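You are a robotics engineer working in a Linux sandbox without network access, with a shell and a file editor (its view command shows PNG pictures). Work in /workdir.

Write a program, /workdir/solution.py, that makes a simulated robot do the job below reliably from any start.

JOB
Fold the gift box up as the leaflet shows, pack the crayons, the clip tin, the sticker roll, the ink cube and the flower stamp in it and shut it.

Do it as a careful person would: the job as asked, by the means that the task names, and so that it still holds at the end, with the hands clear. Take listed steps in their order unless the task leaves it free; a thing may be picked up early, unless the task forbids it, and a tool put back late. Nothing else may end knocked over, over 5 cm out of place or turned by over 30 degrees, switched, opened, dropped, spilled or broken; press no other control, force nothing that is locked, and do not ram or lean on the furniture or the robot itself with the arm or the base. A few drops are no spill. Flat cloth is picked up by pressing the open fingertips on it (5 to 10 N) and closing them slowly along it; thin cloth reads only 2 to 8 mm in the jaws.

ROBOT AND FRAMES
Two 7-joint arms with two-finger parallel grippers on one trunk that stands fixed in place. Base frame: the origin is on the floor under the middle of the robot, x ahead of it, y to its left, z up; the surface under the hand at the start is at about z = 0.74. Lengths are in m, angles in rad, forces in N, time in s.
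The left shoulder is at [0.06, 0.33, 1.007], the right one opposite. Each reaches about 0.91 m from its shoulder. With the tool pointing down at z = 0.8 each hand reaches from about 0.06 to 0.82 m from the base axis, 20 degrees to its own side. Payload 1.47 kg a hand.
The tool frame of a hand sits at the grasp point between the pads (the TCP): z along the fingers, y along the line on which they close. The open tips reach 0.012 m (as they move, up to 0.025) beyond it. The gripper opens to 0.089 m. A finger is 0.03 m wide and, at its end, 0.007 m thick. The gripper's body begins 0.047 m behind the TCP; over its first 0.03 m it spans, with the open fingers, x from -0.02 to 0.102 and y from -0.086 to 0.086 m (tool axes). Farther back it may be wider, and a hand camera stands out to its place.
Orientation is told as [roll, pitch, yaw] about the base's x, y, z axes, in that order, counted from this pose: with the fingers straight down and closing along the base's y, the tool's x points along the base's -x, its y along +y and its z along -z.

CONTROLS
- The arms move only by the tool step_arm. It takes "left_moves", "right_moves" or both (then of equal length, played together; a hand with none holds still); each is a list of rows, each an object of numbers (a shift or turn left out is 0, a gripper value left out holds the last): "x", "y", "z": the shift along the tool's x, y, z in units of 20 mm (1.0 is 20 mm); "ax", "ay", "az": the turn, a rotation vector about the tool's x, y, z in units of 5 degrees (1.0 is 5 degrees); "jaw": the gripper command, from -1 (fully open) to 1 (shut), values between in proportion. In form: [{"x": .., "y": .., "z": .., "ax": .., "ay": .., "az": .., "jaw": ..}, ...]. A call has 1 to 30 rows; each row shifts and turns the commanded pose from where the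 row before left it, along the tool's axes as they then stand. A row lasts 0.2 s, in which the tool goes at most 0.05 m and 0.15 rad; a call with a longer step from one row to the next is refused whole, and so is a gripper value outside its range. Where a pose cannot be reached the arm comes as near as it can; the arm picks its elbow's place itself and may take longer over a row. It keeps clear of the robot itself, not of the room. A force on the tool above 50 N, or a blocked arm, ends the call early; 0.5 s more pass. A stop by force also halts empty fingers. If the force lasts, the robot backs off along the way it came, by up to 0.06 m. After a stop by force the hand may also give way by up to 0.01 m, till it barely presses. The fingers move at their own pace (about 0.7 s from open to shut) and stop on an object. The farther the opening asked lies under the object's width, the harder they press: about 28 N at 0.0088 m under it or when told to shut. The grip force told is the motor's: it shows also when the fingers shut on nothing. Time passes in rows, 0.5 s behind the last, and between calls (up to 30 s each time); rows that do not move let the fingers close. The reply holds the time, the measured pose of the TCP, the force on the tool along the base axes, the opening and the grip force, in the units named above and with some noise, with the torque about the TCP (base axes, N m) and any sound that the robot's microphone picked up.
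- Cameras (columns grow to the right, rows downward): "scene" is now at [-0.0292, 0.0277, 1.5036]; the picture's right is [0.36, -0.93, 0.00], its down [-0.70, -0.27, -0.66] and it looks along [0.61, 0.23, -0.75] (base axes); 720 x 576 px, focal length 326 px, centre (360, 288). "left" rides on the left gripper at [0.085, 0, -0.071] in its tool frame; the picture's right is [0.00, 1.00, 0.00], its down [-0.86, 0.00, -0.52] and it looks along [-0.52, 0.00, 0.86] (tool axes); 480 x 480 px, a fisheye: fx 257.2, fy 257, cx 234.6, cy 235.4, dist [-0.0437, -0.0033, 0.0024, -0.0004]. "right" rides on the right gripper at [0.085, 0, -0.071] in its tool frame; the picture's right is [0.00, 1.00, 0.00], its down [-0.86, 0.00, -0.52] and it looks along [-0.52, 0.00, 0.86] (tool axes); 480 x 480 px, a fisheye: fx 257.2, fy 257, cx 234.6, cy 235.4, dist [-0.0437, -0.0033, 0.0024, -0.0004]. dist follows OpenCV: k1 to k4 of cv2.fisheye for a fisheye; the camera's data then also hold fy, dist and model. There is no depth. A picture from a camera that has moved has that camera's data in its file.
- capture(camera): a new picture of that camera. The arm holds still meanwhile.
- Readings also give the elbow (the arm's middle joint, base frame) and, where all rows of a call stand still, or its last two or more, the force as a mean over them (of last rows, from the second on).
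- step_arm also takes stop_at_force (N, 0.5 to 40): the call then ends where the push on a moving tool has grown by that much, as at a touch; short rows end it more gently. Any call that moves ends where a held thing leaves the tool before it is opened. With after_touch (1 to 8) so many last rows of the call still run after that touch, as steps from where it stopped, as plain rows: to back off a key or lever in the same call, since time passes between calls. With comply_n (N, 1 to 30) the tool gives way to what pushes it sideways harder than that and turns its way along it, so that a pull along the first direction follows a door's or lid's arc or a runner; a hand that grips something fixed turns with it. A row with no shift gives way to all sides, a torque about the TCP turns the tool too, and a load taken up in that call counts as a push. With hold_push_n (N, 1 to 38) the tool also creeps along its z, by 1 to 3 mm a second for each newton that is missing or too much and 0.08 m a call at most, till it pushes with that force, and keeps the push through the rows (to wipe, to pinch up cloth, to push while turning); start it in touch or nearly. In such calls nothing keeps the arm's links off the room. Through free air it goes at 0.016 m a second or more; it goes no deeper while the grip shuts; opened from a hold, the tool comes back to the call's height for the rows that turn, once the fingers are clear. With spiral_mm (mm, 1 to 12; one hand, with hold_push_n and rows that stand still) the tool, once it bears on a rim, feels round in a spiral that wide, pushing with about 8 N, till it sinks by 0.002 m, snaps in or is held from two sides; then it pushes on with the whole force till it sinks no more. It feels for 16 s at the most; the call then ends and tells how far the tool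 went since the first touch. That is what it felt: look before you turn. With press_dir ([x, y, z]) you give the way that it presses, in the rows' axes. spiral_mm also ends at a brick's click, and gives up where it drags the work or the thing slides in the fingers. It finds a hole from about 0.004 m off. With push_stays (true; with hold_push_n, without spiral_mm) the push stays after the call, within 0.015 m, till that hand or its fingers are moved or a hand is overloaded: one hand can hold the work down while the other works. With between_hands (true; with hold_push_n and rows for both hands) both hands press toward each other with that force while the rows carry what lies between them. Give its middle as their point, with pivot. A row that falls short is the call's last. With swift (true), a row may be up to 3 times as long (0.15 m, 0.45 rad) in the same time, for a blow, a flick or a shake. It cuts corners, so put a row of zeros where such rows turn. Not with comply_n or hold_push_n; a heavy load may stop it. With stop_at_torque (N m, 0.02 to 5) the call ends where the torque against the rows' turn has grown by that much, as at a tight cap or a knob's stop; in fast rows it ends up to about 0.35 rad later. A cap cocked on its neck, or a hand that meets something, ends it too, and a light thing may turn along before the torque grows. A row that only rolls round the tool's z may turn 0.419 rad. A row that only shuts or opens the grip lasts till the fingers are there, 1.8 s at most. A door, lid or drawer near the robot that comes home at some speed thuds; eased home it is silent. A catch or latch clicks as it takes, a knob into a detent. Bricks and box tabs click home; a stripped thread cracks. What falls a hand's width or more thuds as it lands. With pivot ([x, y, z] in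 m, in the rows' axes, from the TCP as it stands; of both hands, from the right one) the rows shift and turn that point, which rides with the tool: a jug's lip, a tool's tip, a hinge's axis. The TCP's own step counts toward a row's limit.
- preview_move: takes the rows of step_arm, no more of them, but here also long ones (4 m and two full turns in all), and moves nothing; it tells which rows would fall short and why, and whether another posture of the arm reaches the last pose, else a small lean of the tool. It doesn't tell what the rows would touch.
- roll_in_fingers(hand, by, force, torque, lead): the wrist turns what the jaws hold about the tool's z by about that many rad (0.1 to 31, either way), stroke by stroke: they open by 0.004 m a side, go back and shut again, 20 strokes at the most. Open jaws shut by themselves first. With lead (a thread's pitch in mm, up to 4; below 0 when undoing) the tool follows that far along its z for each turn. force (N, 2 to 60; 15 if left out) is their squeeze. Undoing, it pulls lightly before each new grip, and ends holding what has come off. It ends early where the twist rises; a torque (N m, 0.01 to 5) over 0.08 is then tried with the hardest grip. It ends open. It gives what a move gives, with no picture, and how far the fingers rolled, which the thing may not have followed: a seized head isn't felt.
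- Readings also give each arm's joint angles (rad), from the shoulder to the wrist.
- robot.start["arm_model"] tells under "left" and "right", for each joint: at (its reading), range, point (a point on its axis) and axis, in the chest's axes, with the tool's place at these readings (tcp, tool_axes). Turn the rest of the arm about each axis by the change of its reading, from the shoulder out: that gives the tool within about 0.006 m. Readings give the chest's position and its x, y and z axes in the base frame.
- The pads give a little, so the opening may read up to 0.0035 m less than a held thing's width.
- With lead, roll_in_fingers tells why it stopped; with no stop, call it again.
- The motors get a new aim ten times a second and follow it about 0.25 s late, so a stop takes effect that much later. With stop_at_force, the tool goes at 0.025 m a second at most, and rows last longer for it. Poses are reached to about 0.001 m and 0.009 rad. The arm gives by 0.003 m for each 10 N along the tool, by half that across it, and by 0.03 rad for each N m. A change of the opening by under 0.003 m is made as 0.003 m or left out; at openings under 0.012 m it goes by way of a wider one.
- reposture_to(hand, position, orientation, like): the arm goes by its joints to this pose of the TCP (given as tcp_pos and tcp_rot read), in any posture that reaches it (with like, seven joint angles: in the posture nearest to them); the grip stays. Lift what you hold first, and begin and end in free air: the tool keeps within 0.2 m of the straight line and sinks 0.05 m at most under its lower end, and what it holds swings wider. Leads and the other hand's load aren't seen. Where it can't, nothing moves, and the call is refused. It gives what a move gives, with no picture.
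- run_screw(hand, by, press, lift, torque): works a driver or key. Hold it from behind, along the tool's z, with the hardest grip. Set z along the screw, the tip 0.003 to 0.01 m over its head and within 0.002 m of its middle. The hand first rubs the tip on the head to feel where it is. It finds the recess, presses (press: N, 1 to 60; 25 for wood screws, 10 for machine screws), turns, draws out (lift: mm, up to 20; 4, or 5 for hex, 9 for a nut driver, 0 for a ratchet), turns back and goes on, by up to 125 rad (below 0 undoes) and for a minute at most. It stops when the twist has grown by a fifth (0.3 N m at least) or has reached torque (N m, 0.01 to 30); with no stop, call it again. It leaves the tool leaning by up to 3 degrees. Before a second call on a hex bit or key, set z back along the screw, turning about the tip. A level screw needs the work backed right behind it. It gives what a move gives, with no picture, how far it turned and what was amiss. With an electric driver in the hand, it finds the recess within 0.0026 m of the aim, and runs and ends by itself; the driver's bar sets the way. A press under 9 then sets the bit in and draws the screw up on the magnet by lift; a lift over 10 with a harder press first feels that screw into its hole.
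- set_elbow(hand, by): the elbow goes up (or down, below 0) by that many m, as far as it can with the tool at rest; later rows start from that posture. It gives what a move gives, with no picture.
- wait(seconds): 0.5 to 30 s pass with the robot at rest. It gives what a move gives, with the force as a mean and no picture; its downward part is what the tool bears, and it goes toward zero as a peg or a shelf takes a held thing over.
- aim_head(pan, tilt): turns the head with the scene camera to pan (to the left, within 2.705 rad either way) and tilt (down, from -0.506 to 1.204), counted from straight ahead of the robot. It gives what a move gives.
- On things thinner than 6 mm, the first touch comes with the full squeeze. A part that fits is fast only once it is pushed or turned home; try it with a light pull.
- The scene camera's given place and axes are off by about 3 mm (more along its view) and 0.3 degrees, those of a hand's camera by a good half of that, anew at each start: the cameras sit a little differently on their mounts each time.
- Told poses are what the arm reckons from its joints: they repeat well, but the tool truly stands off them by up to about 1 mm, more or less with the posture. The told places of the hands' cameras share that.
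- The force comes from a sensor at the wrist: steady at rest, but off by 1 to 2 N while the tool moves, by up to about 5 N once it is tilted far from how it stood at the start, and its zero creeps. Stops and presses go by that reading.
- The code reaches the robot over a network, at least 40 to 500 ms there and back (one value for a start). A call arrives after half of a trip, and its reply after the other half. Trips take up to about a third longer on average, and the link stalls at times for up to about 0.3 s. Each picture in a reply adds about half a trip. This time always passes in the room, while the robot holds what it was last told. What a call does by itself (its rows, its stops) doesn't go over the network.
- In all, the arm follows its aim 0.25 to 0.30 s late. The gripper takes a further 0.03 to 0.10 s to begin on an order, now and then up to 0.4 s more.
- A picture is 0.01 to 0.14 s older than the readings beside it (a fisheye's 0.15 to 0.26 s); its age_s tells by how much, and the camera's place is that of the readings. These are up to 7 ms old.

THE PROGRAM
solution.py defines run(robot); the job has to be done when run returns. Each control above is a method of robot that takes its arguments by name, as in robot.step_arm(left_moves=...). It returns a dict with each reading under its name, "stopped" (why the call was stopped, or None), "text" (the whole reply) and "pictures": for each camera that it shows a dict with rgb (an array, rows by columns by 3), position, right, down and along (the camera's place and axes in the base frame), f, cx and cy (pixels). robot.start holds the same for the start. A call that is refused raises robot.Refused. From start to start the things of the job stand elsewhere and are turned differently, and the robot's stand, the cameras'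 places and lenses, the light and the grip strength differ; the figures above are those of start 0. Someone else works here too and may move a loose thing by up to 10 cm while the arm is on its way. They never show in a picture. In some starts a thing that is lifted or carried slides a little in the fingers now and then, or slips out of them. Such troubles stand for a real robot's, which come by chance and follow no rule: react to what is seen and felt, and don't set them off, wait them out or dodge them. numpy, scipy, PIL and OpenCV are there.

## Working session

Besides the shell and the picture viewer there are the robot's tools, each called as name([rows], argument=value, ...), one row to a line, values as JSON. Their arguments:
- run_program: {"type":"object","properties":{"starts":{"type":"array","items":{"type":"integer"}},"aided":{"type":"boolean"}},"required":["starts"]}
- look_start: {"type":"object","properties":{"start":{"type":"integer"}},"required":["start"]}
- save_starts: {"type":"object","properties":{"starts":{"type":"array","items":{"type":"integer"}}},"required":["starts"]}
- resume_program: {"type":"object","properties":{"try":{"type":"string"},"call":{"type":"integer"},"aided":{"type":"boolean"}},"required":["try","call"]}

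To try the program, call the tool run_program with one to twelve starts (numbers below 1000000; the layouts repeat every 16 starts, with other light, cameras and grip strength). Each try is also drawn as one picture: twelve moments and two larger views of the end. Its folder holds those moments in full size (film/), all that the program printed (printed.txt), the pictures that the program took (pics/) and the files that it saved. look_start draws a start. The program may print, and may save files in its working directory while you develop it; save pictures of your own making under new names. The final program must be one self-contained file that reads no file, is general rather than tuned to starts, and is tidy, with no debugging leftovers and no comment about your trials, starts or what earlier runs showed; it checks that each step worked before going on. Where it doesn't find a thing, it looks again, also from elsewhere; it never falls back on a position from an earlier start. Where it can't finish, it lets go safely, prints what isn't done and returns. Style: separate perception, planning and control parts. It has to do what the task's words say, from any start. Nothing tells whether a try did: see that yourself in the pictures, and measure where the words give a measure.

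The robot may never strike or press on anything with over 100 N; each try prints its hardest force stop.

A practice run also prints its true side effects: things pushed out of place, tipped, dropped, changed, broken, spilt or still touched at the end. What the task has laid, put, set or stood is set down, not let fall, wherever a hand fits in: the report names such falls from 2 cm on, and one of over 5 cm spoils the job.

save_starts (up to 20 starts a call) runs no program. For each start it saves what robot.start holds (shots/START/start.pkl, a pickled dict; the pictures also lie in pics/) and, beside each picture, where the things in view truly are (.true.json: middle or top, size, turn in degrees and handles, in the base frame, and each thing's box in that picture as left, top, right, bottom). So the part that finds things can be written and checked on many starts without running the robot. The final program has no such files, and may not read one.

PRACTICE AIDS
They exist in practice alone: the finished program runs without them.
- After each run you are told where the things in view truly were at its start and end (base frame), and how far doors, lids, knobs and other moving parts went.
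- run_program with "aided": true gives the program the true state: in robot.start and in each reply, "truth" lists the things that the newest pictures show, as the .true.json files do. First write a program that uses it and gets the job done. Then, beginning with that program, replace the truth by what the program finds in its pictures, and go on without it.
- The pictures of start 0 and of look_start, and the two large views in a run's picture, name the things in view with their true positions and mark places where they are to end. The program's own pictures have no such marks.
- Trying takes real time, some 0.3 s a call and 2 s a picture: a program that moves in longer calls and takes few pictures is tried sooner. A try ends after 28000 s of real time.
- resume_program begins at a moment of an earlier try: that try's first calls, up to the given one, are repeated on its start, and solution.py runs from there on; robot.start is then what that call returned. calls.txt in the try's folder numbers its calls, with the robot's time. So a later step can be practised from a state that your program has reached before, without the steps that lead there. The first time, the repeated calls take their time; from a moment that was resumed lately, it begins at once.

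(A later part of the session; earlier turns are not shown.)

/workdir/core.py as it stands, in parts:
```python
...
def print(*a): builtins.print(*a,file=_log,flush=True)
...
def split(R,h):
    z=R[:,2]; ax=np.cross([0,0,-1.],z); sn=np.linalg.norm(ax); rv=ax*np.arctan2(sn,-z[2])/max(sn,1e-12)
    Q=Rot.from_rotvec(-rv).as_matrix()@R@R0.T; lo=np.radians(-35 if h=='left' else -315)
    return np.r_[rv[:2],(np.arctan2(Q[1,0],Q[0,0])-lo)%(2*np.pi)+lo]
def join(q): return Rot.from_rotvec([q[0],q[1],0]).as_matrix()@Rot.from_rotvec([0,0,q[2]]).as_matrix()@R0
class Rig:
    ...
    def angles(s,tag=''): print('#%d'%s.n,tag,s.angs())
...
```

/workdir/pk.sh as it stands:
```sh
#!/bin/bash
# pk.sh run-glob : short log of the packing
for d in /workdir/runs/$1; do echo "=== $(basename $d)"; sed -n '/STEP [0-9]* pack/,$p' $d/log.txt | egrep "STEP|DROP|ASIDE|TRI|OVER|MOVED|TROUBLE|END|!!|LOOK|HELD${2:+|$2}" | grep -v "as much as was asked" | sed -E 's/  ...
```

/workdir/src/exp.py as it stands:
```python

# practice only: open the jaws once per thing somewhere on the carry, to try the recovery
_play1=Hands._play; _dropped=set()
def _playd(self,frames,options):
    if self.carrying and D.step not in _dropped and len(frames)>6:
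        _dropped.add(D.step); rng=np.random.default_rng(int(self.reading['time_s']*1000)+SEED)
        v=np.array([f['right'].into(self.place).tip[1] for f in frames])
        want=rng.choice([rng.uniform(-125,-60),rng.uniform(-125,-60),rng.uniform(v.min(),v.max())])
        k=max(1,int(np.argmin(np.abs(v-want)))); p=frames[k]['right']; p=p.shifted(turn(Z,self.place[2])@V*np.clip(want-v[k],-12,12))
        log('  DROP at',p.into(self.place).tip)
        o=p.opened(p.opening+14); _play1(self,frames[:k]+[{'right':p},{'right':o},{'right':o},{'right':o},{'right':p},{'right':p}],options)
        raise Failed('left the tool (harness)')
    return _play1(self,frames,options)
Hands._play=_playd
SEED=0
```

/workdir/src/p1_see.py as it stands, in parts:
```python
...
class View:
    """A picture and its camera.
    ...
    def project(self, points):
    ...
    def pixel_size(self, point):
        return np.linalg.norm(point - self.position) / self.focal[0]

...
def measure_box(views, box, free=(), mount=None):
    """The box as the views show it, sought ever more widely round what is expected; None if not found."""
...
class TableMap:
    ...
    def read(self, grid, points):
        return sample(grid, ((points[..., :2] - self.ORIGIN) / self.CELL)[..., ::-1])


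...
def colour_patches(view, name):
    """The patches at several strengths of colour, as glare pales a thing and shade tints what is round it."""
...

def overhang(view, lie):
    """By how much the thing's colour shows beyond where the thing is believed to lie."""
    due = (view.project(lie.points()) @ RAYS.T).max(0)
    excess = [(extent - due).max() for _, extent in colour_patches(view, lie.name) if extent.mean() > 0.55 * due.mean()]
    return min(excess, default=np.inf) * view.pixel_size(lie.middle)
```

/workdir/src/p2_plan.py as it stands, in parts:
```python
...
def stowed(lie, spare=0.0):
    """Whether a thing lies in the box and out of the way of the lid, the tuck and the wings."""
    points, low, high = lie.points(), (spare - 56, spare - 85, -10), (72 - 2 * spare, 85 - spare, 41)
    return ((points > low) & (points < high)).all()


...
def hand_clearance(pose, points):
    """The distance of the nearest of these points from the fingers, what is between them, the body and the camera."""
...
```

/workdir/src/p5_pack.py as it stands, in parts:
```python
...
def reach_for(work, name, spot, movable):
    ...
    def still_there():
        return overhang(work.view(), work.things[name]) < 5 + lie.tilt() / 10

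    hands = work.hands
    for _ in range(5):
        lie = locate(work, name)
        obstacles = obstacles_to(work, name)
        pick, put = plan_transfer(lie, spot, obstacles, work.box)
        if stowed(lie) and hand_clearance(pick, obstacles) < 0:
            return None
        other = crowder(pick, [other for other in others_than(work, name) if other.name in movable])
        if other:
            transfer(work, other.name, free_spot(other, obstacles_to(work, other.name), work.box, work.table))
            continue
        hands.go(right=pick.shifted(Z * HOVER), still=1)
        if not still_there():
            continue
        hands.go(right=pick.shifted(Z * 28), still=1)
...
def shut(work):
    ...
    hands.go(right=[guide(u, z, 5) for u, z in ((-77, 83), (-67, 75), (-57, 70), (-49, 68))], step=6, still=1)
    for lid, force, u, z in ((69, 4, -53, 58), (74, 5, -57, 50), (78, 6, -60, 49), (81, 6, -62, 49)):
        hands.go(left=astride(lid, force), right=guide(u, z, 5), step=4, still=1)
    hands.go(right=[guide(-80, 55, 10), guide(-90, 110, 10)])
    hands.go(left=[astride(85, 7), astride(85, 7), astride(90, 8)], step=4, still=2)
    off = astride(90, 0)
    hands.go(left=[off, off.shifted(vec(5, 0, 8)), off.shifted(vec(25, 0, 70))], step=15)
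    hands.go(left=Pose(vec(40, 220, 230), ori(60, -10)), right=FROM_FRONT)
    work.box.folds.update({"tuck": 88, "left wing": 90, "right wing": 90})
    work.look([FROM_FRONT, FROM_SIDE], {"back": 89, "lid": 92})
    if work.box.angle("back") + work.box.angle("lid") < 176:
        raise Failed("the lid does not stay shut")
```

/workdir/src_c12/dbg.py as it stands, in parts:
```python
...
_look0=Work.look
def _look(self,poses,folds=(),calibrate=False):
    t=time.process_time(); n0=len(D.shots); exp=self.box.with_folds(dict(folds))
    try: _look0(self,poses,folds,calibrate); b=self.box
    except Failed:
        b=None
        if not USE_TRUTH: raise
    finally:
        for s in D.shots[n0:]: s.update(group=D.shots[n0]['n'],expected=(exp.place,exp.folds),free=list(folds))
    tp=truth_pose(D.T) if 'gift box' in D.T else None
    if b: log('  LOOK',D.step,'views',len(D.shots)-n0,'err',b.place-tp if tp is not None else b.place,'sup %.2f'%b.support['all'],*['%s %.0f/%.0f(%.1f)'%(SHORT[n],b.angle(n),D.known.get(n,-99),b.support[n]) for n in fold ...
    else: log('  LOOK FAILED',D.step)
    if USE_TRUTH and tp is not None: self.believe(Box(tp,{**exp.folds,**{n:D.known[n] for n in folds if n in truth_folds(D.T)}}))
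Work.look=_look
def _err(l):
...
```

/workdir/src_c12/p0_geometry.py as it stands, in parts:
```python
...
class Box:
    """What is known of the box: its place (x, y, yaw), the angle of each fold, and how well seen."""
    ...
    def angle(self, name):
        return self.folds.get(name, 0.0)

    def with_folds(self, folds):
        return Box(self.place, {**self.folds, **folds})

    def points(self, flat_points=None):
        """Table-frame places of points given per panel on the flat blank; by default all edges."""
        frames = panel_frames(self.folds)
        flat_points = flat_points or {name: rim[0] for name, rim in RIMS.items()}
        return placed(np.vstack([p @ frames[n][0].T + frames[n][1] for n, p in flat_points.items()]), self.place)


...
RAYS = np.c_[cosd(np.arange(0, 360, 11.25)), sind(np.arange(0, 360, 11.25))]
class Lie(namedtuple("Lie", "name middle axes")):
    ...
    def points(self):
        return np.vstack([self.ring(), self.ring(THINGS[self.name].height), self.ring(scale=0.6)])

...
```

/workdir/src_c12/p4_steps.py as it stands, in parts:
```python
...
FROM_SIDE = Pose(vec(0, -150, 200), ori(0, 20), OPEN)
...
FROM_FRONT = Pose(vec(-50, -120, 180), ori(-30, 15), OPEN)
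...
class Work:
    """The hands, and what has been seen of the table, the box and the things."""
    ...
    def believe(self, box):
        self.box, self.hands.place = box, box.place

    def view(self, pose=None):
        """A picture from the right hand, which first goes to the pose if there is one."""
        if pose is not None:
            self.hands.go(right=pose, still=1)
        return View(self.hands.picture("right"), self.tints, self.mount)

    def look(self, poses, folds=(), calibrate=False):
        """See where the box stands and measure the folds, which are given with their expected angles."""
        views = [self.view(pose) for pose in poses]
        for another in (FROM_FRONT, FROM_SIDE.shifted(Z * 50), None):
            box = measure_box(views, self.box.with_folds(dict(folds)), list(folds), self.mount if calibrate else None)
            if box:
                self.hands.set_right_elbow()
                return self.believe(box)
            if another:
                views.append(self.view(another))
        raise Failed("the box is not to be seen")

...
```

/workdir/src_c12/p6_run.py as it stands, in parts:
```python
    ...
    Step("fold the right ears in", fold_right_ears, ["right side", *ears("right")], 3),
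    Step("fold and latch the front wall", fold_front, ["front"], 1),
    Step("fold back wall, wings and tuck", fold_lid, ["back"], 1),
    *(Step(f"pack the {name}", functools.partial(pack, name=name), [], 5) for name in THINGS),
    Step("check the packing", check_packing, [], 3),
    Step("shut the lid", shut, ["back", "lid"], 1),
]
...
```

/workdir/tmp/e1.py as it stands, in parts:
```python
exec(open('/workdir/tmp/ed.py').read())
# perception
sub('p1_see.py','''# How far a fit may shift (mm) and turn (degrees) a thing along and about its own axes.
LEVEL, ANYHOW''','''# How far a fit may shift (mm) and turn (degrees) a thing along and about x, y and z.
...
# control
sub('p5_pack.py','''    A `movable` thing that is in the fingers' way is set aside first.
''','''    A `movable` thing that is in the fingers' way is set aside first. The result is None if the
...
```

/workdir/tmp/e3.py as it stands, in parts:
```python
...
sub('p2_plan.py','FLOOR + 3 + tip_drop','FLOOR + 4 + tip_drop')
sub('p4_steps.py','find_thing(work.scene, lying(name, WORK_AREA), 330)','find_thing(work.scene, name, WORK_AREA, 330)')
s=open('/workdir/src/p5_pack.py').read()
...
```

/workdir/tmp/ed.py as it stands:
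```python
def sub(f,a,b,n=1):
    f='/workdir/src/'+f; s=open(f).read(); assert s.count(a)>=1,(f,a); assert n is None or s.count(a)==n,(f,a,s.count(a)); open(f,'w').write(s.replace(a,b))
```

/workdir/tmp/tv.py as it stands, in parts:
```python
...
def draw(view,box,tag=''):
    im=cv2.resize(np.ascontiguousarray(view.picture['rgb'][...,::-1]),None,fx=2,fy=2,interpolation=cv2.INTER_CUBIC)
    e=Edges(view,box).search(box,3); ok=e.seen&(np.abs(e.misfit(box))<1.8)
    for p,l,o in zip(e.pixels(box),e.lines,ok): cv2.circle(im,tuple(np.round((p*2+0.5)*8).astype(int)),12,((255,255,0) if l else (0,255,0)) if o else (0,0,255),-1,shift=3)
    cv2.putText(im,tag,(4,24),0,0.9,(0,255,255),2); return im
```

```bash
cd /workdir; ./pk.sh '082*' | grep -v "^ *$" | sed 's/HELD[^;]*;//g' | cut -c1-230
```

```text
=== 082_start109
pack the crayons 164 t=377
 TRI [[0.3], [0.3]] crayons [179.5 -310.7 12.5] mis 0.38 err [-1.5 -0.4 -0.5] yaw 1 tilt 0/0 0.0s OVER 0.9; OVER 0.5;
 DROP at [25. -62.8 57.8] 
== TROUBLE pack the crayons Failed('left the tool (harness)')
 LOOK pack the crayons views 2 err [-0.3 -0.6 0.6] sup 0.91 0.6s
pack the crayons 188 t=426
 TRI [[2.0], [1.7]] none 0.0s
 TRI [[2.0], [1.7], [3.3]] crayons [25.2 -60.6 29.9] mis 0.49 err [0.3 -1.6 -1.1] yaw -0 tilt 37/37 0.9s OVER 0.6; OVER 0.7;    MOVED crayons [448. 115. 16. -87. 4.] [448. 114. 12. -86. 0.];
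 TRI [[0.6], [0.4]] crayons [25.3 -44. 12.5] mis 0.55 err [0.4 -0.3 0.5] yaw -0 tilt 0/0 0.0s
pack the clip tin 211 t=467
 TRI [[0.1], [0.1]] clip tin [74.4 -194.2 12.5] mis 0.15 err [-0.6 -0.7 -0.5] yaw 0 tilt 0/0 0.0s OVER -0.2; OVER -0.7;
 DROP at [23. -88.4 57.8] 
== TROUBLE pack the clip tin Failed('left the tool (harness)')
 LOOK pack the clip tin views 2 err [-0.4 -0.5 0.4] sup 0.91 0.6s
pack the clip tin 235 t=510
 TRI [[1.6], [1.9]] none 0.0s
 TRI [[1.6], [1.9], [4.3]] clip tin [24.7 -85.1 44.1] mis 0.59 err [-1.4 -4.3 1.1] yaw 0 tilt 55/69 1.0s OVER 1.5;    MOVED clip tin [442. 184. 18. -144. 14.] [442. 183. 12. -145. 0.];
 TRI [[0.2], [0.2]] clip tin [24.2 25.1 12.5] mis 0.25 err [0.7 -0.1 0.5] yaw 0 tilt 0/0 0.0s
pack the sticker roll 258 t=554
 TRI [[0.2], [0.2]] sticker roll [92.6 -309.8 13. ] mis 0.21 err [0.1 -0.6 0. ] yaw 0 tilt 0/0 0.0s OVER 0.1; OVER 0.3; MOVED sticker roll [530. -148. 13. -118. 0.] [531. -148. 16. -118. 0.];
 DROP at [-29. -1.2 57.8] 
== TROUBLE pack the sticker roll Failed('left the tool (harness)')
 LOOK pack the sticker roll views 2 err [0.6 -0.4 0.5] sup 0.91 0.6s
pack the sticker roll 282 t=597
 TRI [[0.2, 5.5], [0.2, 4.6]] sticker roll [-27.6 2. 13. ] mis 0.21 err [0.7 -0.3 1. ] yaw 0 tilt 0/0 0.0s OVER 0.5; OVER 0.6; MOVED sticker roll [392. 157. 12. -116. 0.] [393. 157. 16. -116. 0.];   
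 TRI [[0.2, 3.1], [0.1, 4.5]] sticker roll [-28.3 48.9 13. ] mis 0.26 err [0.8 -0.5 1. ] yaw 0 tilt 0/0 0.1s
pack the ink cube 303 t=632
 TRI [[0.2], [0.2]] ink cube [25.3 -270.3 13. ] mis 0.35 err [-0.8 -0.3 0. ] yaw -1 tilt 0/0 0.0s OVER 0.3; OVER -0.5;
 DROP at [-29. -114.9 57.8] 
== TROUBLE pack the ink cube Failed('left the tool (harness)')
 LOOK pack the ink cube views 2 err [0.3 -0.4 0.4] sup 0.91 0.7s
pack the ink cube 327 t=672
 TRI [[0.4], [0.4]] ink cube [-27.8 -117.8 12.9] mis 0.57 err [0.5 0.1 3.9] yaw -0 tilt 0/0 0.0s OVER -0.7; OVER -1.1;   
 TRI [[0.4], [0.3]] ink cube [-29.2 -5.1 13. ] mis 0.36 err [0.3 -0.3 1. ] yaw -1 tilt 0/0 0.0s
pack the flower stamp 348 t=708
 TRI [[0.4], [0.5]] flower stamp [137.7 -233.5 13.4] mis 0.45 err [-1. -0.9 -0.6] yaw -0 tilt 0/0 0.0s OVER 1.1; OVER 1.3;
 DROP at [-29. -69.3 57.8] 
== TROUBLE pack the flower stamp Failed('left the tool (harness)')
 LOOK pack the flower stamp views 2 err [0.5 -0.5 0.3] sup 0.91 0.6s
pack the flower stamp 372 t=750
 TRI [[1.0], [0.7]] none 0.0s
 TRI [[1.0], [0.7], [1.0]] flower stamp [-28.2 -64.5 12.1] mis 0.71 err [0.6 0.5 -0.9] yaw -0 tilt 4/0 0.8s
 TRI [[0.9], [0.6]] flower stamp [-28. -64.7 13.4] mis 0.79 err [0.7 0.5 0.4] yaw -1 tilt 0/0 0.0s
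 TRI [[0.8], [0.7]] flower stamp [-28.5 -64.8 13.4] mis 0.75 err [0.6 0.2 0.4] yaw -1 tilt 0/0 0.0s
 TRI [[0.8], [0.8]] none 0.0s
 TRI [[0.8], [0.8], [0.8]] flower stamp [-28.3 -64.8 12. ] mis 0.62 err [0.6 0.1 -1. ] yaw -1 tilt 5/0 0.8s
check the packing 396 t=802
shut the lid 396 t=802
 !! left hand out of reach, approached as far as the arm can: row 1 MOVED flower stamp [397. 91. 13. -86. 0.] [393. 90. 13. -86. 0.];
 LOOK shut the lid views 2 err [0.2 0. 0.2] sup 0.80 B 87/88(0.9) Lid 106/94(1.0) 0.6s
== END calls 420 t=849
```

```bash
cd /workdir; cat > /tmp/e.py <<'E'
exec(open('/workdir/tmp/ed.py').read())
sub('p5_pack.py','''        if stowed(lie) and hand_clearance(pick, obstacles) < 0:
''','''        if stowed(lie) and (work.bumps or hand_clearance(pick, obstacles) < -4):
''')
E
python3 /tmp/e.py; ./build.sh 0 99 '077*'
```

```text
(no output)
```

resume_program(try="077_start112", call=166, aided=true)

```text
start 112: the program ran to its end; ended at 842 s after 254 calls; force stops 0; side effects: none; picture: runs/083_start112/film.png
truly, at the start (base frame, m): gift box middle [0.524, 0.244, 0.741], turned -111.0 degrees; crayons middle [0.397, -0.052, 0.753], turned 99.0 degrees; gift box inside top [0.525, 0.244, 0.743], turned -111.0 degrees; clip tin middle [0.553, -0.061, 0.753], turned 113.0 degrees; sticker roll middle [0.46, 0.009, 0.753], turned 103.0 degrees; ink cube middle [0.532, 0.027, 0.753], turned 97.0 degrees; flower stamp middle [0.48, -0.078, 0.754], turned 111.0 degrees; cream goods tray middle [0.47, -0.035, 0.745], turned 103.0 degrees; gift box inner wall middle [0.391, 0.296, 0.741], turned to 0.0 degrees (shut 90.0, open 0.0); gift box wall top middle [0.414, 0.288, 0.741], turned to -0.0 degrees (shut 90.0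, open 0.0); gift box front wall middle [0.437, 0.278, 0.741], turned to -0.0 degrees (shut 90.0, open 0.0); gift box right front ear middle [0.394, 0.174, 0.741], turned to -0.0 degrees (shut 90.0, open 0.0); rag middle [0.527, -0.317, 0.75], its own corners [[0.386, -0.217, 0.741], [0.388, -0.39, 0.744], [0.673, -0.439, 0.741], [0.662, -0.225, 0.741]], 58% lying open; gift box right side middle [0.482, 0.139, 0.741], turned to 0.0 degrees (shut 90.0, open 0.0); gift box left front ear middle [0.476, 0.384, 0.741], turned to -0.0 degrees (shut 90.0, open 0.0); gift box left side middle [0.565, 0.35, 0.741], turned to 0.0 degrees (shut 90.0, open 0.0)
truly, at the end (base frame, m): gift box middle [0.41, 0.255, 0.741], turned -92.0 degrees; crayons middle [0.434, 0.21, 0.752], turned -92.0 degrees; gift box inside top [0.412, 0.255, 0.743], turned -92.0 degrees; clip tin middle [0.435, 0.279, 0.752], turned 86.0 degrees; sticker roll middle [0.381, 0.305, 0.752], turned -149.0 degrees; ink cube middle [0.38, 0.252, 0.752], turned 178.0 degrees; flower stamp middle [0.378, 0.201, 0.753], turned 88.0 degrees; gift box right lid wing middle [0.411, 0.169, 0.766], turned to 92.4 degrees (shut 90.0, open 0.0); gift box right side middle [0.407, 0.163, 0.763], turned to 89.4 degrees (shut 90.0, open 0.0); gift box right back ear middle [0.476, 0.185, 0.763], turned to 89.4 degrees (shut 90.0, open 0.0); gift box right front ear middle [0.339, 0.193, 0.763], turned to 89.5 degrees (shut 90.0, open 0.0); gift box lid middle [0.417, 0.255, 0.782], turned to 94.2 degrees (shut 90.0, open 0.0); gift box wall top middle [0.341, 0.257, 0.785], turned to 83.4 degrees (shut 90.0, open 0.0); gift box inner wall middle [0.345, 0.257, 0.764], turned to 95.6 degrees (shut 90.0, open 0.0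); gift box lid flap middle [0.35, 0.257, 0.763], turned to 85.5 degrees (shut 90.0, open 0.0); gift box back wall middle [0.482, 0.252, 0.763], turned to 87.8 degrees (shut 90.0, open 0.0)
truly, parts that move: gift box inner wall turns from 90 (shut) to 0 (open) degrees: 0 at the start, 0 to 109.9 on the way, 95.6 at the end; gift box wall top turns from 90 (shut) to 0 (open) degrees: -0 at the start, -0 to 98 on the way, 83.4 at the end; gift box front wall turns from 90 (shut) to 0 (open) degrees: -0 at the start, -0 to 90.7 on the way, 89.3 at the end; gift box right front ear turns from 90 (shut) to 0 (open) degrees: -0 at the start, -47.5 to 160.9 on the way, 89.5 at the end; gift box right side turns from 90 (shut) to 0 (open) degrees: 0 at the start, -0.1 to 151.9 on the way, 89.4 at the end; gift box left front ear turns from 90 (shut) to 0 (open) degrees: -0 at the start, -72.1 to 158.1 on the way, 89.5 at the end; gift box left side turns from 90 (shut) to 0 (open) degrees: 0 at the start, -0.1 to 159 on the way, 89.5 at the end; gift box right back ear turns from 90 (shut) to 0 (open) degrees: 0 at the start, -47.4 to 167 on the way, 89.4 at the end
Trouble while trying to pack the crayons: left the tool (harness).
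Trouble while trying to pack the clip tin: left the tool (harness).
Trouble while trying to pack the sticker roll: left the tool (harness).
Trouble while trying to pack the ink cube: left the tool (harness).
Trouble while trying to pack the flower stamp: left the tool (harness).
The box is folded, packed and shut.
```

resume_program(try="077_start113", call=166, aided=true)

```text
start 113: the program ran to its end; ended at 920 s after 298 calls; force stops 0; side effects: none; picture: runs/084_start113/film.png
truly, at the start (base frame, m): gift box middle [0.454, 0.232, 0.741], turned -113.0 degrees; crayons middle [0.572, -0.065, 0.753], turned -112.0 degrees; gift box inside top [0.455, 0.231, 0.743], turned -113.0 degrees; clip tin middle [0.443, 0.023, 0.753], turned -98.0 degrees; sticker roll middle [0.487, -0.085, 0.753], turned -108.0 degrees; ink cube middle [0.416, -0.062, 0.753], turned -114.0 degrees; flower stamp middle [0.514, 0.001, 0.754], turned -100.0 degrees; cream goods tray middle [0.501, -0.042, 0.745], turned -108.0 degrees; gift box front wall middle [0.368, 0.269, 0.741], turned to -0.0 degrees (shut 90.0, open 0.0); rag middle [0.527, -0.317, 0.75], its own corners [[0.386, -0.217, 0.741], [0.388, -0.391, 0.744], [0.672, -0.44, 0.741], [0.662, -0.225, 0.741]], 58% lying open; gift box left side middle [0.499, 0.336, 0.741], turned to 0.0 degrees (shut 90.0, open 0.0); gift box left front ear middle [0.411, 0.374, 0.741], turned to -0.0 degrees (shut 90.0, open 0.0); gift box wall top middle [0.345, 0.279, 0.741], turned to -0.0 degrees (shut 90.0, open 0.0); gift box inner wall middle [0.323, 0.289, 0.741], turned to -0.0 degrees (shut 90.0, open 0.0); gift box right back ear middle [0.494, 0.092, 0.741], turned to 0.0 degrees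 (shut 90.0, open 0.0); gift box right lid wing middle [0.582, 0.064, 0.741], turned to 0.0 degrees (shut 90.0, open 0.0)
truly, at the end (base frame, m): gift box middle [0.388, 0.226, 0.741], turned -95.0 degrees; crayons middle [0.411, 0.181, 0.752], turned -95.0 degrees; gift box inside top [0.39, 0.226, 0.743], turned -95.0 degrees; clip tin middle [0.416, 0.246, 0.752], turned -178.0 degrees; sticker roll middle [0.363, 0.278, 0.752], turned -118.0 degrees; ink cube middle [0.358, 0.224, 0.752], turned -94.0 degrees; flower stamp middle [0.355, 0.174, 0.753], turned -5.0 degrees; gift box right lid wing middle [0.386, 0.139, 0.766], turned to 89.4 degrees (shut 90.0, open 0.0); gift box right side middle [0.381, 0.134, 0.763], turned to 89.4 degrees (shut 90.0, open 0.0); gift box right front ear middle [0.315, 0.167, 0.763], turned to 89.5 degrees (shut 90.0, open 0.0); gift box right back ear middle [0.451, 0.153, 0.763], turned to 89.6 degrees (shut 90.0, open 0.0); gift box lid middle [0.395, 0.225, 0.782], turned to 94.5 degrees (shut 90.0, open 0.0); gift box wall top middle [0.32, 0.231, 0.785], turned to 84.7 degrees (shut 90.0, open 0.0); gift box lid flap middle [0.328, 0.231, 0.763], turned to 85.1 degrees (shut 90.0, open 0.0); gift box inner wall middle [0.324, 0.231, 0.764], turned to 94.3 degrees (shut 90.0, open 0.0); gift box front wall middle [0.317, 0.232, 0.763], turned to 89.3 degrees (shut 90.0, open 0.0)
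truly, parts that move: gift box front wall turns from 90 (shut) to 0 (open) degrees: -0 at the start, -0 to 90.6 on the way, 89.3 at the end; gift box left side turns from 90 (shut) to 0 (open) degrees: 0 at the start, -0.1 to 159 on the way, 89.4 at the end; gift box left front ear turns from 90 (shut) to 0 (open) degrees: -0 at the start, -72.4 to 157.2 on the way, 89.5 at the end; gift box wall top turns from 90 (shut) to 0 (open) degrees: -0 at the start, -0 to 98 on the way, 84.7 at the end; gift box inner wall turns from 90 (shut) to 0 (open) degrees: -0 at the start, -0 to 110.8 on the way, 94.3 at the end; gift box right back ear turns from 90 (shut) to 0 (open) degrees: 0 at the start, -52.1 to 164.7 on the way, 89.6 at the end; gift box right lid wing turns from 90 (shut) to 0 (open) degrees: 0 at the start, 0 to 171.2 on the way, 89.4 at the end; gift box left back ear turns from 90 (shut) to 0 (open) degrees: 0 at the start, -72.4 to 168.6 on the way, 89.6 at the end
Trouble while trying to pack the crayons: left the tool (harness).
Trouble while trying to pack the clip tin: left the tool (harness).
Trouble while trying to pack the sticker roll: left the tool (harness).
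Trouble while trying to pack the ink cube: left the tool (harness).
Trouble while trying to pack the flower stamp: left the tool (harness).
The box is folded, packed and shut.
```

```bash
cd /workdir; ./pk.sh '08[34]*' | grep -v "^ *$" | sed 's/HELD[^;]*;//g' | grep -v "harness\|LOOK pack\|none 0.0s" | cut -c1-200
```

```text
=== 083_start112
pack the crayons 166 t=385
 TRI [[0.5], [0.3]] crayons [1.6 -306.8 12.5] mis 0.49 err [-0.4 -0.6 -0.5] yaw 1 tilt 0/0 0.0s OVER -0.3; OVER 0.5;
 DROP at [25. -87. 57.8]  MOVED crayons [431. 160. 53. 87. 0.] [419. 94. 9. -89. 180.];
pack the crayons 191 t=433
 TRI [[0.5], [0.6]] crayons [16.7 -158.9 12.4] mis 0.76 err [0.7 0.8 3.4] yaw 1 tilt 0/180 0.0s OVER -0.6; OVER -0.0;   
 TRI [[0.6], [0.6]] crayons [25.3 -43.7 12.4] mis 0.67 err [0.4 -0.7 0.4] yaw 1 tilt 0/180 0.0s
pack the clip tin 212 t=467
 TRI [[0.1], [0.2]] clip tin [156.2 -307.3 12.5] mis 0.22 err [-1.4 0.4 -0.5] yaw 0 tilt 0/0 0.0s OVER 0.7;
 DROP at [126.6 -263.1 39.3] 
pack the clip tin 236 t=508
 TRI [[0.2], [0.1]] clip tin [112.8 -262. 12.5] mis 0.17 err [-0.7 0.3 -0.5] yaw 0 tilt 0/0 0.0s OVER -0.1; OVER -0.4;    
 TRI [[0.2], [0.3]] clip tin [24.5 24.5 12.5] mis 0.25 err [0.4 -0.2 0.5] yaw 0 tilt 0/0 0.0s
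pack the sticker roll 257 t=542
 TRI [[0.2], [0.1]] sticker roll [61.9 -242.8 13. ] mis 0.21 err [-0.8 -0.1 -0. ] yaw 0 tilt 0/0 0.0s OVER -0.7; OVER -1.0; MOVED sticker roll [460. 9. 13. 103. 0.] [459. 8. 16. 104. 0.];
 DROP at [-29. -66.6 58.8] 
pack the sticker roll 281 t=584
 TRI [[0.3], [0.5]] sticker roll [-14.7 -21.4 13. ] mis 0.53 err [-0. -1.4 1. ] yaw 0 tilt 0/180 0.0s OVER 0.8; OVER 0.1; MOVED sticker roll [395. 235. 12. -151. 180.] [395. 233. 15. -150. 180.];    
 TRI [[0.2], [0.2]] sticker roll [-29.2 48.8 13. ] mis 0.21 err [-0.2 -0.1 1. ] yaw 0 tilt 0/180 0.0s
pack the ink cube 302 t=621
 TRI [[0.4], [0.3]] ink cube [129.7 -218.6 13. ] mis 0.35 err [-0.4 -0.3 -0. ] yaw 0 tilt 0/0 0.0s OVER -0.2; OVER 0.2;
 DROP at [-29. -110.7 57.8] 
pack the ink cube 326 t=663
 TRI [[0.5], [0.4]] ink cube [-25.8 -114.5 12.9] mis 0.74 err [-0.1 0.3 3.9] yaw -1 tilt 0/0 0.0s OVER -0.8; OVER 4.3;   
 TRI [[0.4], [0.4]] ink cube [-28.6 -4.6 13. ] mis 0.40 err [-0.7 0.2 1. ] yaw 1 tilt 0/0 0.0s
pack the flower stamp 347 t=699
 TRI [[0.5], [0.4]] flower stamp [85.3 -328.2 13.5] mis 0.57 err [0.8 -0.2 -0.5] yaw 1 tilt 0/0 0.0s OVER -0.6; OVER 1.1;
 DROP at [-3.6 -188.8 38. ] 
pack the flower stamp 371 t=740
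 TRI [[1.0], [0.9], [0.9]] flower stamp [-0.8 -176.3 10.8] mis 0.82 err [0.5 -0.8 0.8] yaw 0 tilt 2/0 0.8s OVER -0.5; OVER -1.3;  
 TRI [[1.0], [0.7], [0.9]] flower stamp [-28.1 -53.7 12. ] mis 0.65 err [0.2 -0.1 -1. ] yaw -0 tilt 4/0 0.8s
check the packing 396 t=793
shut the lid 396 t=793
 !! left hand out of reach, approached as far as the arm can: row 1
 LOOK shut the lid views 2 err [-0.1 -0.7 0.4] sup 0.80 B 87/88(0.9) Lid 106/94(1.0) 0.7s
== END calls 420 t=842
=== 084_start113
pack the crayons 166 t=376
 TRI [[0.4], [0.4]] crayons [206.9 -270. 12.5] mis 0.43 err [-0.6 1.2 -0.5] yaw 0 tilt 0/0 0.0s OVER 1.3; OVER 1.0; MOVED crayons [572. -65. 13. -112. 0.] [571. -64. 16. -112. 0.];
 DROP at [25. -121.8 57.8] 
pack the crayons 190 t=422
 TRI [[1.9], [1.4], [2.9]] crayons [22.7 -126.9 35.5] mis 0.33 err [0.5 0.8 -0.5] yaw 1 tilt 29/29 1.0s OVER -0.5; OVER -0.6; 
 TRI [[0.6], [0.5]] crayons [26. -43. 12.5] mis 0.65 err [0.2 -0. 0.5] yaw 1 tilt 0/0 0.0s
pack the clip tin 213 t=463
 TRI [[0.1], [0.1]] clip tin [70.6 -196.1 12.5] mis 0.33 err [-0.3 0.1 -0.5] yaw 0 tilt 0/0 0.0s OVER -0.3; OVER -1.6;
 DROP at [23. -109. 57.8] 
pack the clip tin 237 t=507
 TRI [[0.2], [0.3]] clip tin [5.1 -148.5 12.4] mis 0.54 err [1.6 1.2 3.4] yaw 0 tilt 0/180 0.0s OVER 0.3; OVER 0.1;   
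 TRI [[0.5], [0.2]] clip tin [24.2 22.5 12.4] mis 0.46 err [0.2 0.3 0.4] yaw 0 tilt 0/180 0.0s
pack the sticker roll 258 t=539
 TRI [[0.2], [0.2]] sticker roll [126.1 -298.3 13. ] mis 0.24 err [0.3 0.7 0. ] yaw 0 tilt 0/0 0.0s OVER 0.2; OVER -0.3; MOVED sticker roll [487. -85. 13. -107. 0.] [487. -84. 16. -108. 0.];
 DROP at [-29. 37. 57.8] 
pack the sticker roll 282 t=583
 TRI [[0.2, 3.3], [0.2, 4.5]] sticker roll [-30.6 34.8 13. ] mis 0.19 err [-0.2 0.1 1. ] yaw 0 tilt 0/0 0.0s OVER 0.2;  
 TRI [[0.2, 3.2], [0.2, 4.1]] sticker roll [-29.4 48.8 13. ] mis 0.47 err [-0.2 -0.1 1. ] yaw 0 tilt 0/0 0.1s
pack the ink cube 303 t=617
 TRI [[0.3], [0.4]] ink cube [50. -282.5 13. ] mis 0.37 err [0.1 -0. -0. ] yaw -1 tilt 0/0 0.0s OVER -0.0; OVER -0.2;
 DROP at [4.9 -212.2 38.1] 
pack the ink cube 327 t=658
 TRI [[0.9], [0.9], []] ink cube [-40.3 -212.1 9.7] mis 0.73 err [0.4 0.6 0.7] yaw 1 tilt 0/180 0.3s OVER 0.7; OVER 0.1;   
 TRI [[2.0], [1.9], [1.6]] ink cube [-26.6 -4.1 16.1] mis 1.19 err [3.1 0.1 4.1] yaw -1 tilt 24/180 1.1s
 TRI [[5.1], [1.9], [1.6]] ink cube [-28.3 -4.2 11.3] mis 1.64 err [0.8 0.3 -0.7] yaw 0 tilt 4/180 1.0s OVER -0.8; OVER -0.3; MOVED sticker roll [367. 278. 12. -118. 0.] [368. 274. 18. -120. 17.]; MOV
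 TRI [[1.9], [2.1], [1.4]] ink cube [-27.1 -4.5 13.9] mis 1.35 err [1.8 0.3 1.9] yaw -2 tilt 14/180 1.0s
pack the flower stamp 395 t=796
 TRI [[0.4], [0.4]] flower stamp [143.6 -210.8 13.5] mis 0.41 err [-0.4 0.8 -0.5] yaw 0 tilt 0/0 0.0s OVER 0.4; OVER -0.3;
 DROP at [-29. -66. 57.8] 
pack the flower stamp 419 t=839
 TRI [[0.7], [0.6, 3.5]] flower stamp [-30.1 -62.6 13.4] mis 0.76 err [0.6 0.4 0.4] yaw -0 tilt 0/0 0.0s OVER 0.5; OVER -0.2;   
 TRI [[0.6], [0.5]] flower stamp [-29.6 -53.9 13.4] mis 0.69 err [-0.8 -0. 0.4] yaw 0 tilt 0/0 0.0s
check the packing 440 t=876
shut the lid 440 t=876
 !! left hand out of reach, approached as far as the arm can: row 1
 LOOK shut the lid views 2 err [0.7 -0.5 0.2] sup 0.82 B 87/87(0.9) Lid 107/94(1.0) 0.8s
== END calls 464 t=920
```

```bash
cd /workdir; mv src/exp.py tmp/exp_drop.py; cat > tmp/tl.py <<'E'
exec(open('/workdir/tmp/tv.py').read())
S=pickle.load(open(glob.glob('/workdir/runs/%s/shots.pkl'%sys.argv[1])[0],'rb')); tints=[]
for s in S: s['v']=View(s['pic'],tints,s['mount']) if s['pic'].get('model')=='fisheye' else None
g=[s for s in S if s['step']=='shut the lid']; e=Box(*g[0]['expected']); print(e.folds)
b=measure_box([s['v'] for s in g],e,g[0]['free']); print(b.folds,b.support)
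cv2.imwrite('/tmp/c.png',np.vstack([np.hstack([draw(s['v'],x)[100:700,100:860] for s in g]) for x in (e,b)]))
E
python3 tmp/tl.py 084_start113; grep -h "LOOK shut" runs/0[5-8]*/log.txt | awk '{print $(NF-5),$(NF-4),$(NF-3),$(NF-2),$(NF-1)}' | sort | uniq -c | sort -rn | head -40
```

```text
{'left side': 89, 'right side': 89, 'left front ear': 89, 'left back ear': 89, 'right front ear': 89, 'right back ear': 89, 'rim': 85, 'inner': 95, 'front': np.float64(88.01147166416244), 'back': 89, 'tuck': 88, 'left wing': 90, 'right wing': 90, 'lid': 92}
{'left side': 89, 'right side': 89, 'left front ear': 89, 'left back ear': 89, 'right front ear': 89, 'right back ear': 89, 'rim': 85, 'inner': 95, 'front': np.float64(88.01147166416244), 'back': np.float64(86.81192725757676), 'tuck': 88, 'left wing': 90, 'right wing': 90, 'lid': np.float64(106.96353481852536)} {'floor': np.float64(0.7786259541984732), 'front': np.float64(0.0), 'rim': np.float64(0.975), 'inner': np.float64(0.0), 'back': np.float64(0.8924731182795699), 'lid': np.float64(1.0), 'tuck': np.float64(0.0), 'left side': np.float64(0.47692307692307695), 'left front ear': np.float64(0.0), 'left back ear': np.float64(0.75), 'left wing': np.float64(0.5), 'right side': np.float64(0.967741935483871), 'right front ear': np.float64(0.6153846153846154), 'right back ear': np.float64(0.4375), 'right wing': np.float64(1.0), 'all': np.float64(0.8249027237354085)}
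      2 0.80 B 87/88(0.9) Lid 106/94(1.0)
      1 0.88 B 87/88(0.9) Lid 96/94(1.0)
      1 0.86 B 87/87(0.9) Lid 99/93(1.0)
      1 0.86 B 87/87(0.9) Lid 98/95(1.0)
      1 0.84 B 87/87(0.9) Lid 96/95(1.0)
      1 0.83 B 88/88(0.9) Lid 106/95(1.0)
      1 0.83 B 87/88(0.9) Lid 97/94(1.0)
      1 0.83 B 87/88(0.9) Lid 107/94(1.0)
      1 0.83 B 87/87(0.9) Lid 94/95(1.0)
      1 0.83 B 87/87(0.9) Lid 105/94(1.0)
      1 0.83 B 86/87(0.9) Lid 96/95(1.0)
      1 0.82 B 88/88(0.9) Lid 94/93(1.0)
      1 0.82 B 87/88(0.9) Lid 98/94(1.0)
      1 0.82 B 87/88(0.9) Lid 108/95(1.0)
      1 0.82 B 87/88(0.9) Lid 103/95(1.0)
      1 0.82 B 87/88(0.9) Lid 103/94(1.0)
      1 0.82 B 87/87(0.9) Lid 95/95(1.0)
      1 0.82 B 87/87(0.9) Lid 107/94(1.0)
      1 0.82 B 87/87(0.9) Lid 105/95(1.0)
      1 0.81 B 87/88(0.9) Lid 108/94(1.0)
      1 0.81 B 87/88(0.9) Lid 107/94(1.0)
      1 0.81 B 87/87(0.9) Lid 100/94(1.0)
      1 0.81 B 86/88(0.9) Lid 94/94(1.0)
      1 0.81 B 86/87(0.9) Lid 95/94(1.0)
      1 0.80 B 88/88(0.9) Lid 101/94(1.0)
      1 0.80 B 87/88(0.9) Lid 104/95(1.0)
      1 0.80 B 87/88(0.9) Lid 103/94(1.0)
      1 0.80 B 87/87(0.9) Lid 106/94(1.0)
      1 0.80 B 86/87(0.9) Lid 105/95(1.0)
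      1 0.79 B 88/88(0.9) Lid 107/94(1.0)
      1 0.79 B 88/88(0.9) Lid 106/94(1.0)
      1 0.79 B 87/88(0.9) Lid 98/94(1.0)
      1 0.79 B 87/87(0.9) Lid 94/94(1.0)
      1 0.78 B 87/87(0.9) Lid 107/95(1.0)
      1 0.77 B 89/88(0.9) Lid 107/95(1.0)
      1 0.77 B 87/88(0.9) Lid 95/94(1.0)
      1 0.76 B 86/87(0.9) Lid 97/95(1.0)
      1 0.75 B 87/88(0.9) Lid 99/95(1.0)
      1 0.74 B 86/88(0.9) Lid 95/94(1.0)
      1 0.74 B 86/87(0.9) Lid 106/95(1.0)
```

View /tmp/c.png

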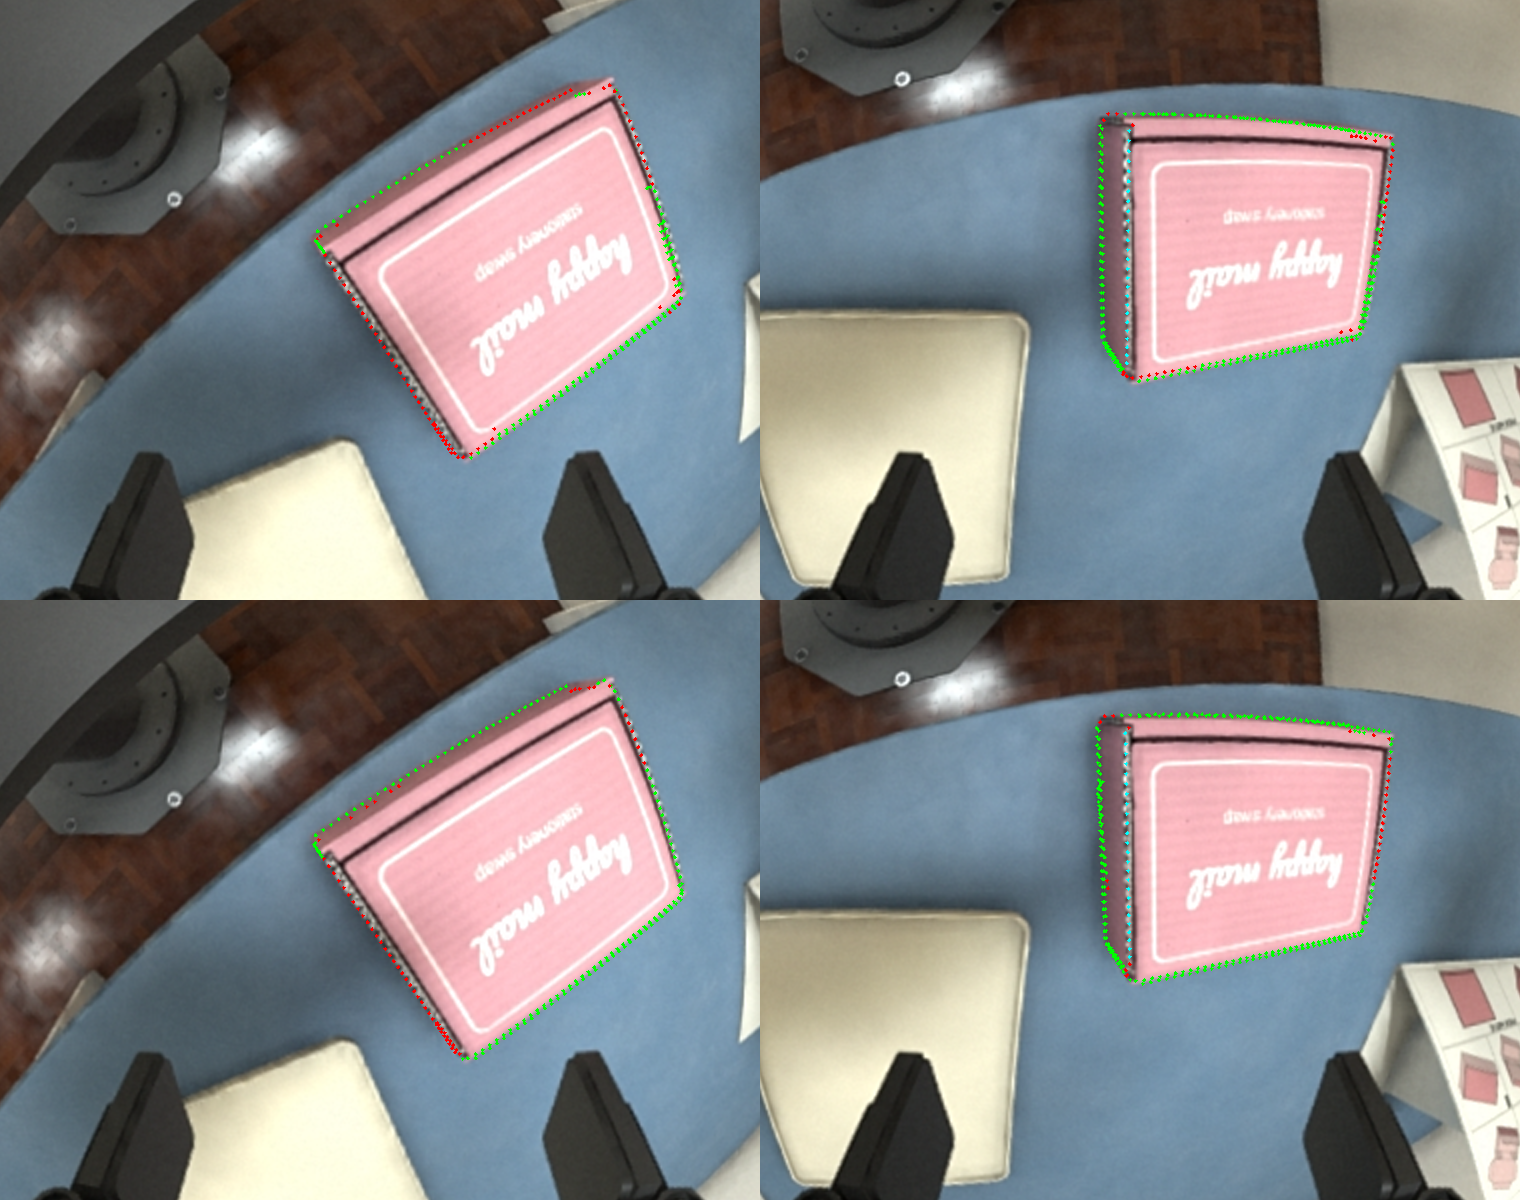

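```bash
cd /workdir; cat > tmp/tl2.py <<'E'
exec(open('/workdir/tmp/tv.py').read())
def over(view,points):
    due=(view.project(points)@RAYS.T).max(0)
    ex=[(e-due).max() for _,e in colour_patches(view,'card') if e.mean()>0.55*due.mean()]
    return min(ex,default=np.inf)*view.pixel_size(points.mean(0))
out=[]
for f in sorted(glob.glob('/workdir/runs/0[6-8]*/shots.pkl')):
    S=pickle.load(open(f,'rb')); tints=[]
    g=[s for s in S if s['step'].startswith('shut') and 'expected' in s]
    if not g: continue
    for s in S[:12]+g: s['v']=View(s['pic'],tints,s['mount']) if s['pic'].get('model')=='fisheye' else None
    e=Box(*g[0]['expected']); b=measure_box([s['v'] for s in g],e,[])
    if b is None: print(f,'none'); continue
    out.append('%s %s'%(f.split('/')[-2].replace('_start','s'),[round(float(over(s['v'],b.points())),1) for s in g]))
print('; '.join(out))
v=[s['v'] for s in g]
for lid in (88,85,80,70): print(lid,[round(float(((x.project(b.with_folds({'lid':lid}).points())@RAYS.T).max(0)-(x.project(b.points())@RAYS.T).max(0)).max()*x.pixel_size(b.points().mean(0))),1) for x in v])
E
python3 tmp/tl2.py
```

```text
060s1 [1.5, 1.6]; 060s11 [1.3, 1.2]; 060s13 [0.9, 1.4]; 060s9 [2.0, 2.1]; 061s15 [1.6, 1.7, 1.4, 1.1]; 061s48 [1.2, 1.8]; 061s51 [1.2, 1.1]; 061s54 [1.8, 1.0]; 063s55 [1.6, 1.3]; 064s72 [3.8, 5.0]; 064s74 [1.3, 1.0]; 064s76 [0.9, 1.1]; 064s78 [1.1, 1.2]; 069s71 [1.3, 1.4]; 069s83 [1.3, 1.7]; 069s89 [2.2, 4.3]; 069s94 [2.1, 2.4]; 069s95 [1.2, 1.2]; 073s100 [2.1, -0.3]; 073s101 [1.1, 1.6]; 073s102 [1.2, 1.3]; 073s103 [1.3, 1.7]; 073s104 [3.8, 3.5]; 073s106 [1.4, 1.9]; 073s107 [1.5, 2.0]; 073s108 [1.1, 1.6]; 073s96 [1.8, 1.4]; 073s97 [1.1, 1.8]; 077s109 [1.3, 1.8]; 077s111 [1.2, 1.4]; 077s112 [1.1, 1.6]; 077s113 [1.7, 1.3]; 077s114 [1.5, 1.6]; 077s115 [2.0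, 1.2]; 077s116 [1.1, 1.8]; 077s117 [1.9, 1.6]; 077s118 [1.2, 1.4]; 077s119 [0.9, 1.6]; 081s121 [2.6, 3.2]; 082s109 [1.1, 1.1]; 083s112 [0.8, 1.1]; 084s113 [1.6, 1.3]
88 [0.6, 0.7]
85 [4.6, 5.1]
80 [11.4, 12.5]
70 [25.2, 27.6]
```

```bash
cd /workdir; cat > /tmp/e.py <<'E'
exec(open('/workdir/tmp/ed.py').read())
sub('p1_see.py','''def overhang(view, lie):
    """By how much the thing's colour shows beyond where the thing is believed to lie."""
    due = (view.project(lie.points()) @ RAYS.T).max(0)
    excess = [(extent - due).max() for _, extent in colour_patches(view, lie.name) if extent.mean() > 0.55 * due.mean()]
    return min(excess, default=np.inf) * view.pixel_size(lie.middle)
''','''def overhang(view, colour, points):
    """By how much something of this colour shows beyond the points where it is believed to be."""
    due = (view.project(points) @ RAYS.T).max(0)
    excess = [(extent - due).max() for _, extent in colour_patches(view, colour) if extent.mean() > 0.55 * due.mean()]
    return min(excess, default=np.inf) * view.pixel_size(points.mean(0))
''')
sub('p5_pack.py','''overhang(work.view(), work.things[name]) <''','''overhang(work.view(), name, work.things[name].points()) <''')
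sub('p5_pack.py','''    work.box.folds.update({"tuck": 88, "left wing": 90, "right wing": 90})
    work.look([FROM_FRONT, FROM_SIDE], {"back": 89, "lid": 92})
    if work.box.angle("back") + work.box.angle("lid") < 176:
''','''    work.box.folds.update({"back": 88, "lid": 92, "tuck": 88, "left wing": 90, "right wing": 90})
    views = work.look([FROM_FRONT, FROM_SIDE])
    if min(overhang(view, "card", work.box.points()) for view in views) > 6:
''')
sub('p4_steps.py','''        """See where the box stands and measure the folds, which are given with their expected angles."""
''','''        """See where the box stands and measure the folds, given with their expected angles; returns the views."""
''')
sub('p4_steps.py','''                return self.believe(box)
            if another:''','''                self.believe(box)
                return views
            if another:''')
sub('p6_run.py','''shut, ["back", "lid"], 1)''','''shut, None, 1)''')
sub('p6_run.py','''fold_front, ["front"], 1)''','''fold_front, None, 1)''')
sub('p6_run.py','''fold_lid, ["back"], 1)''','''fold_lid, None, 1)''')
sub('dbg.py','''    try: _look0(self,poses,folds,calibrate); b=self.box''','''    try: vs=_look0(self,poses,folds,calibrate); b=self.box''')
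sub('dbg.py','''Work.look=_look''','''    return vs
Work.look=_look''')
E
python3 /tmp/e.py; ./build.sh 0
```

```text
(no output)
```

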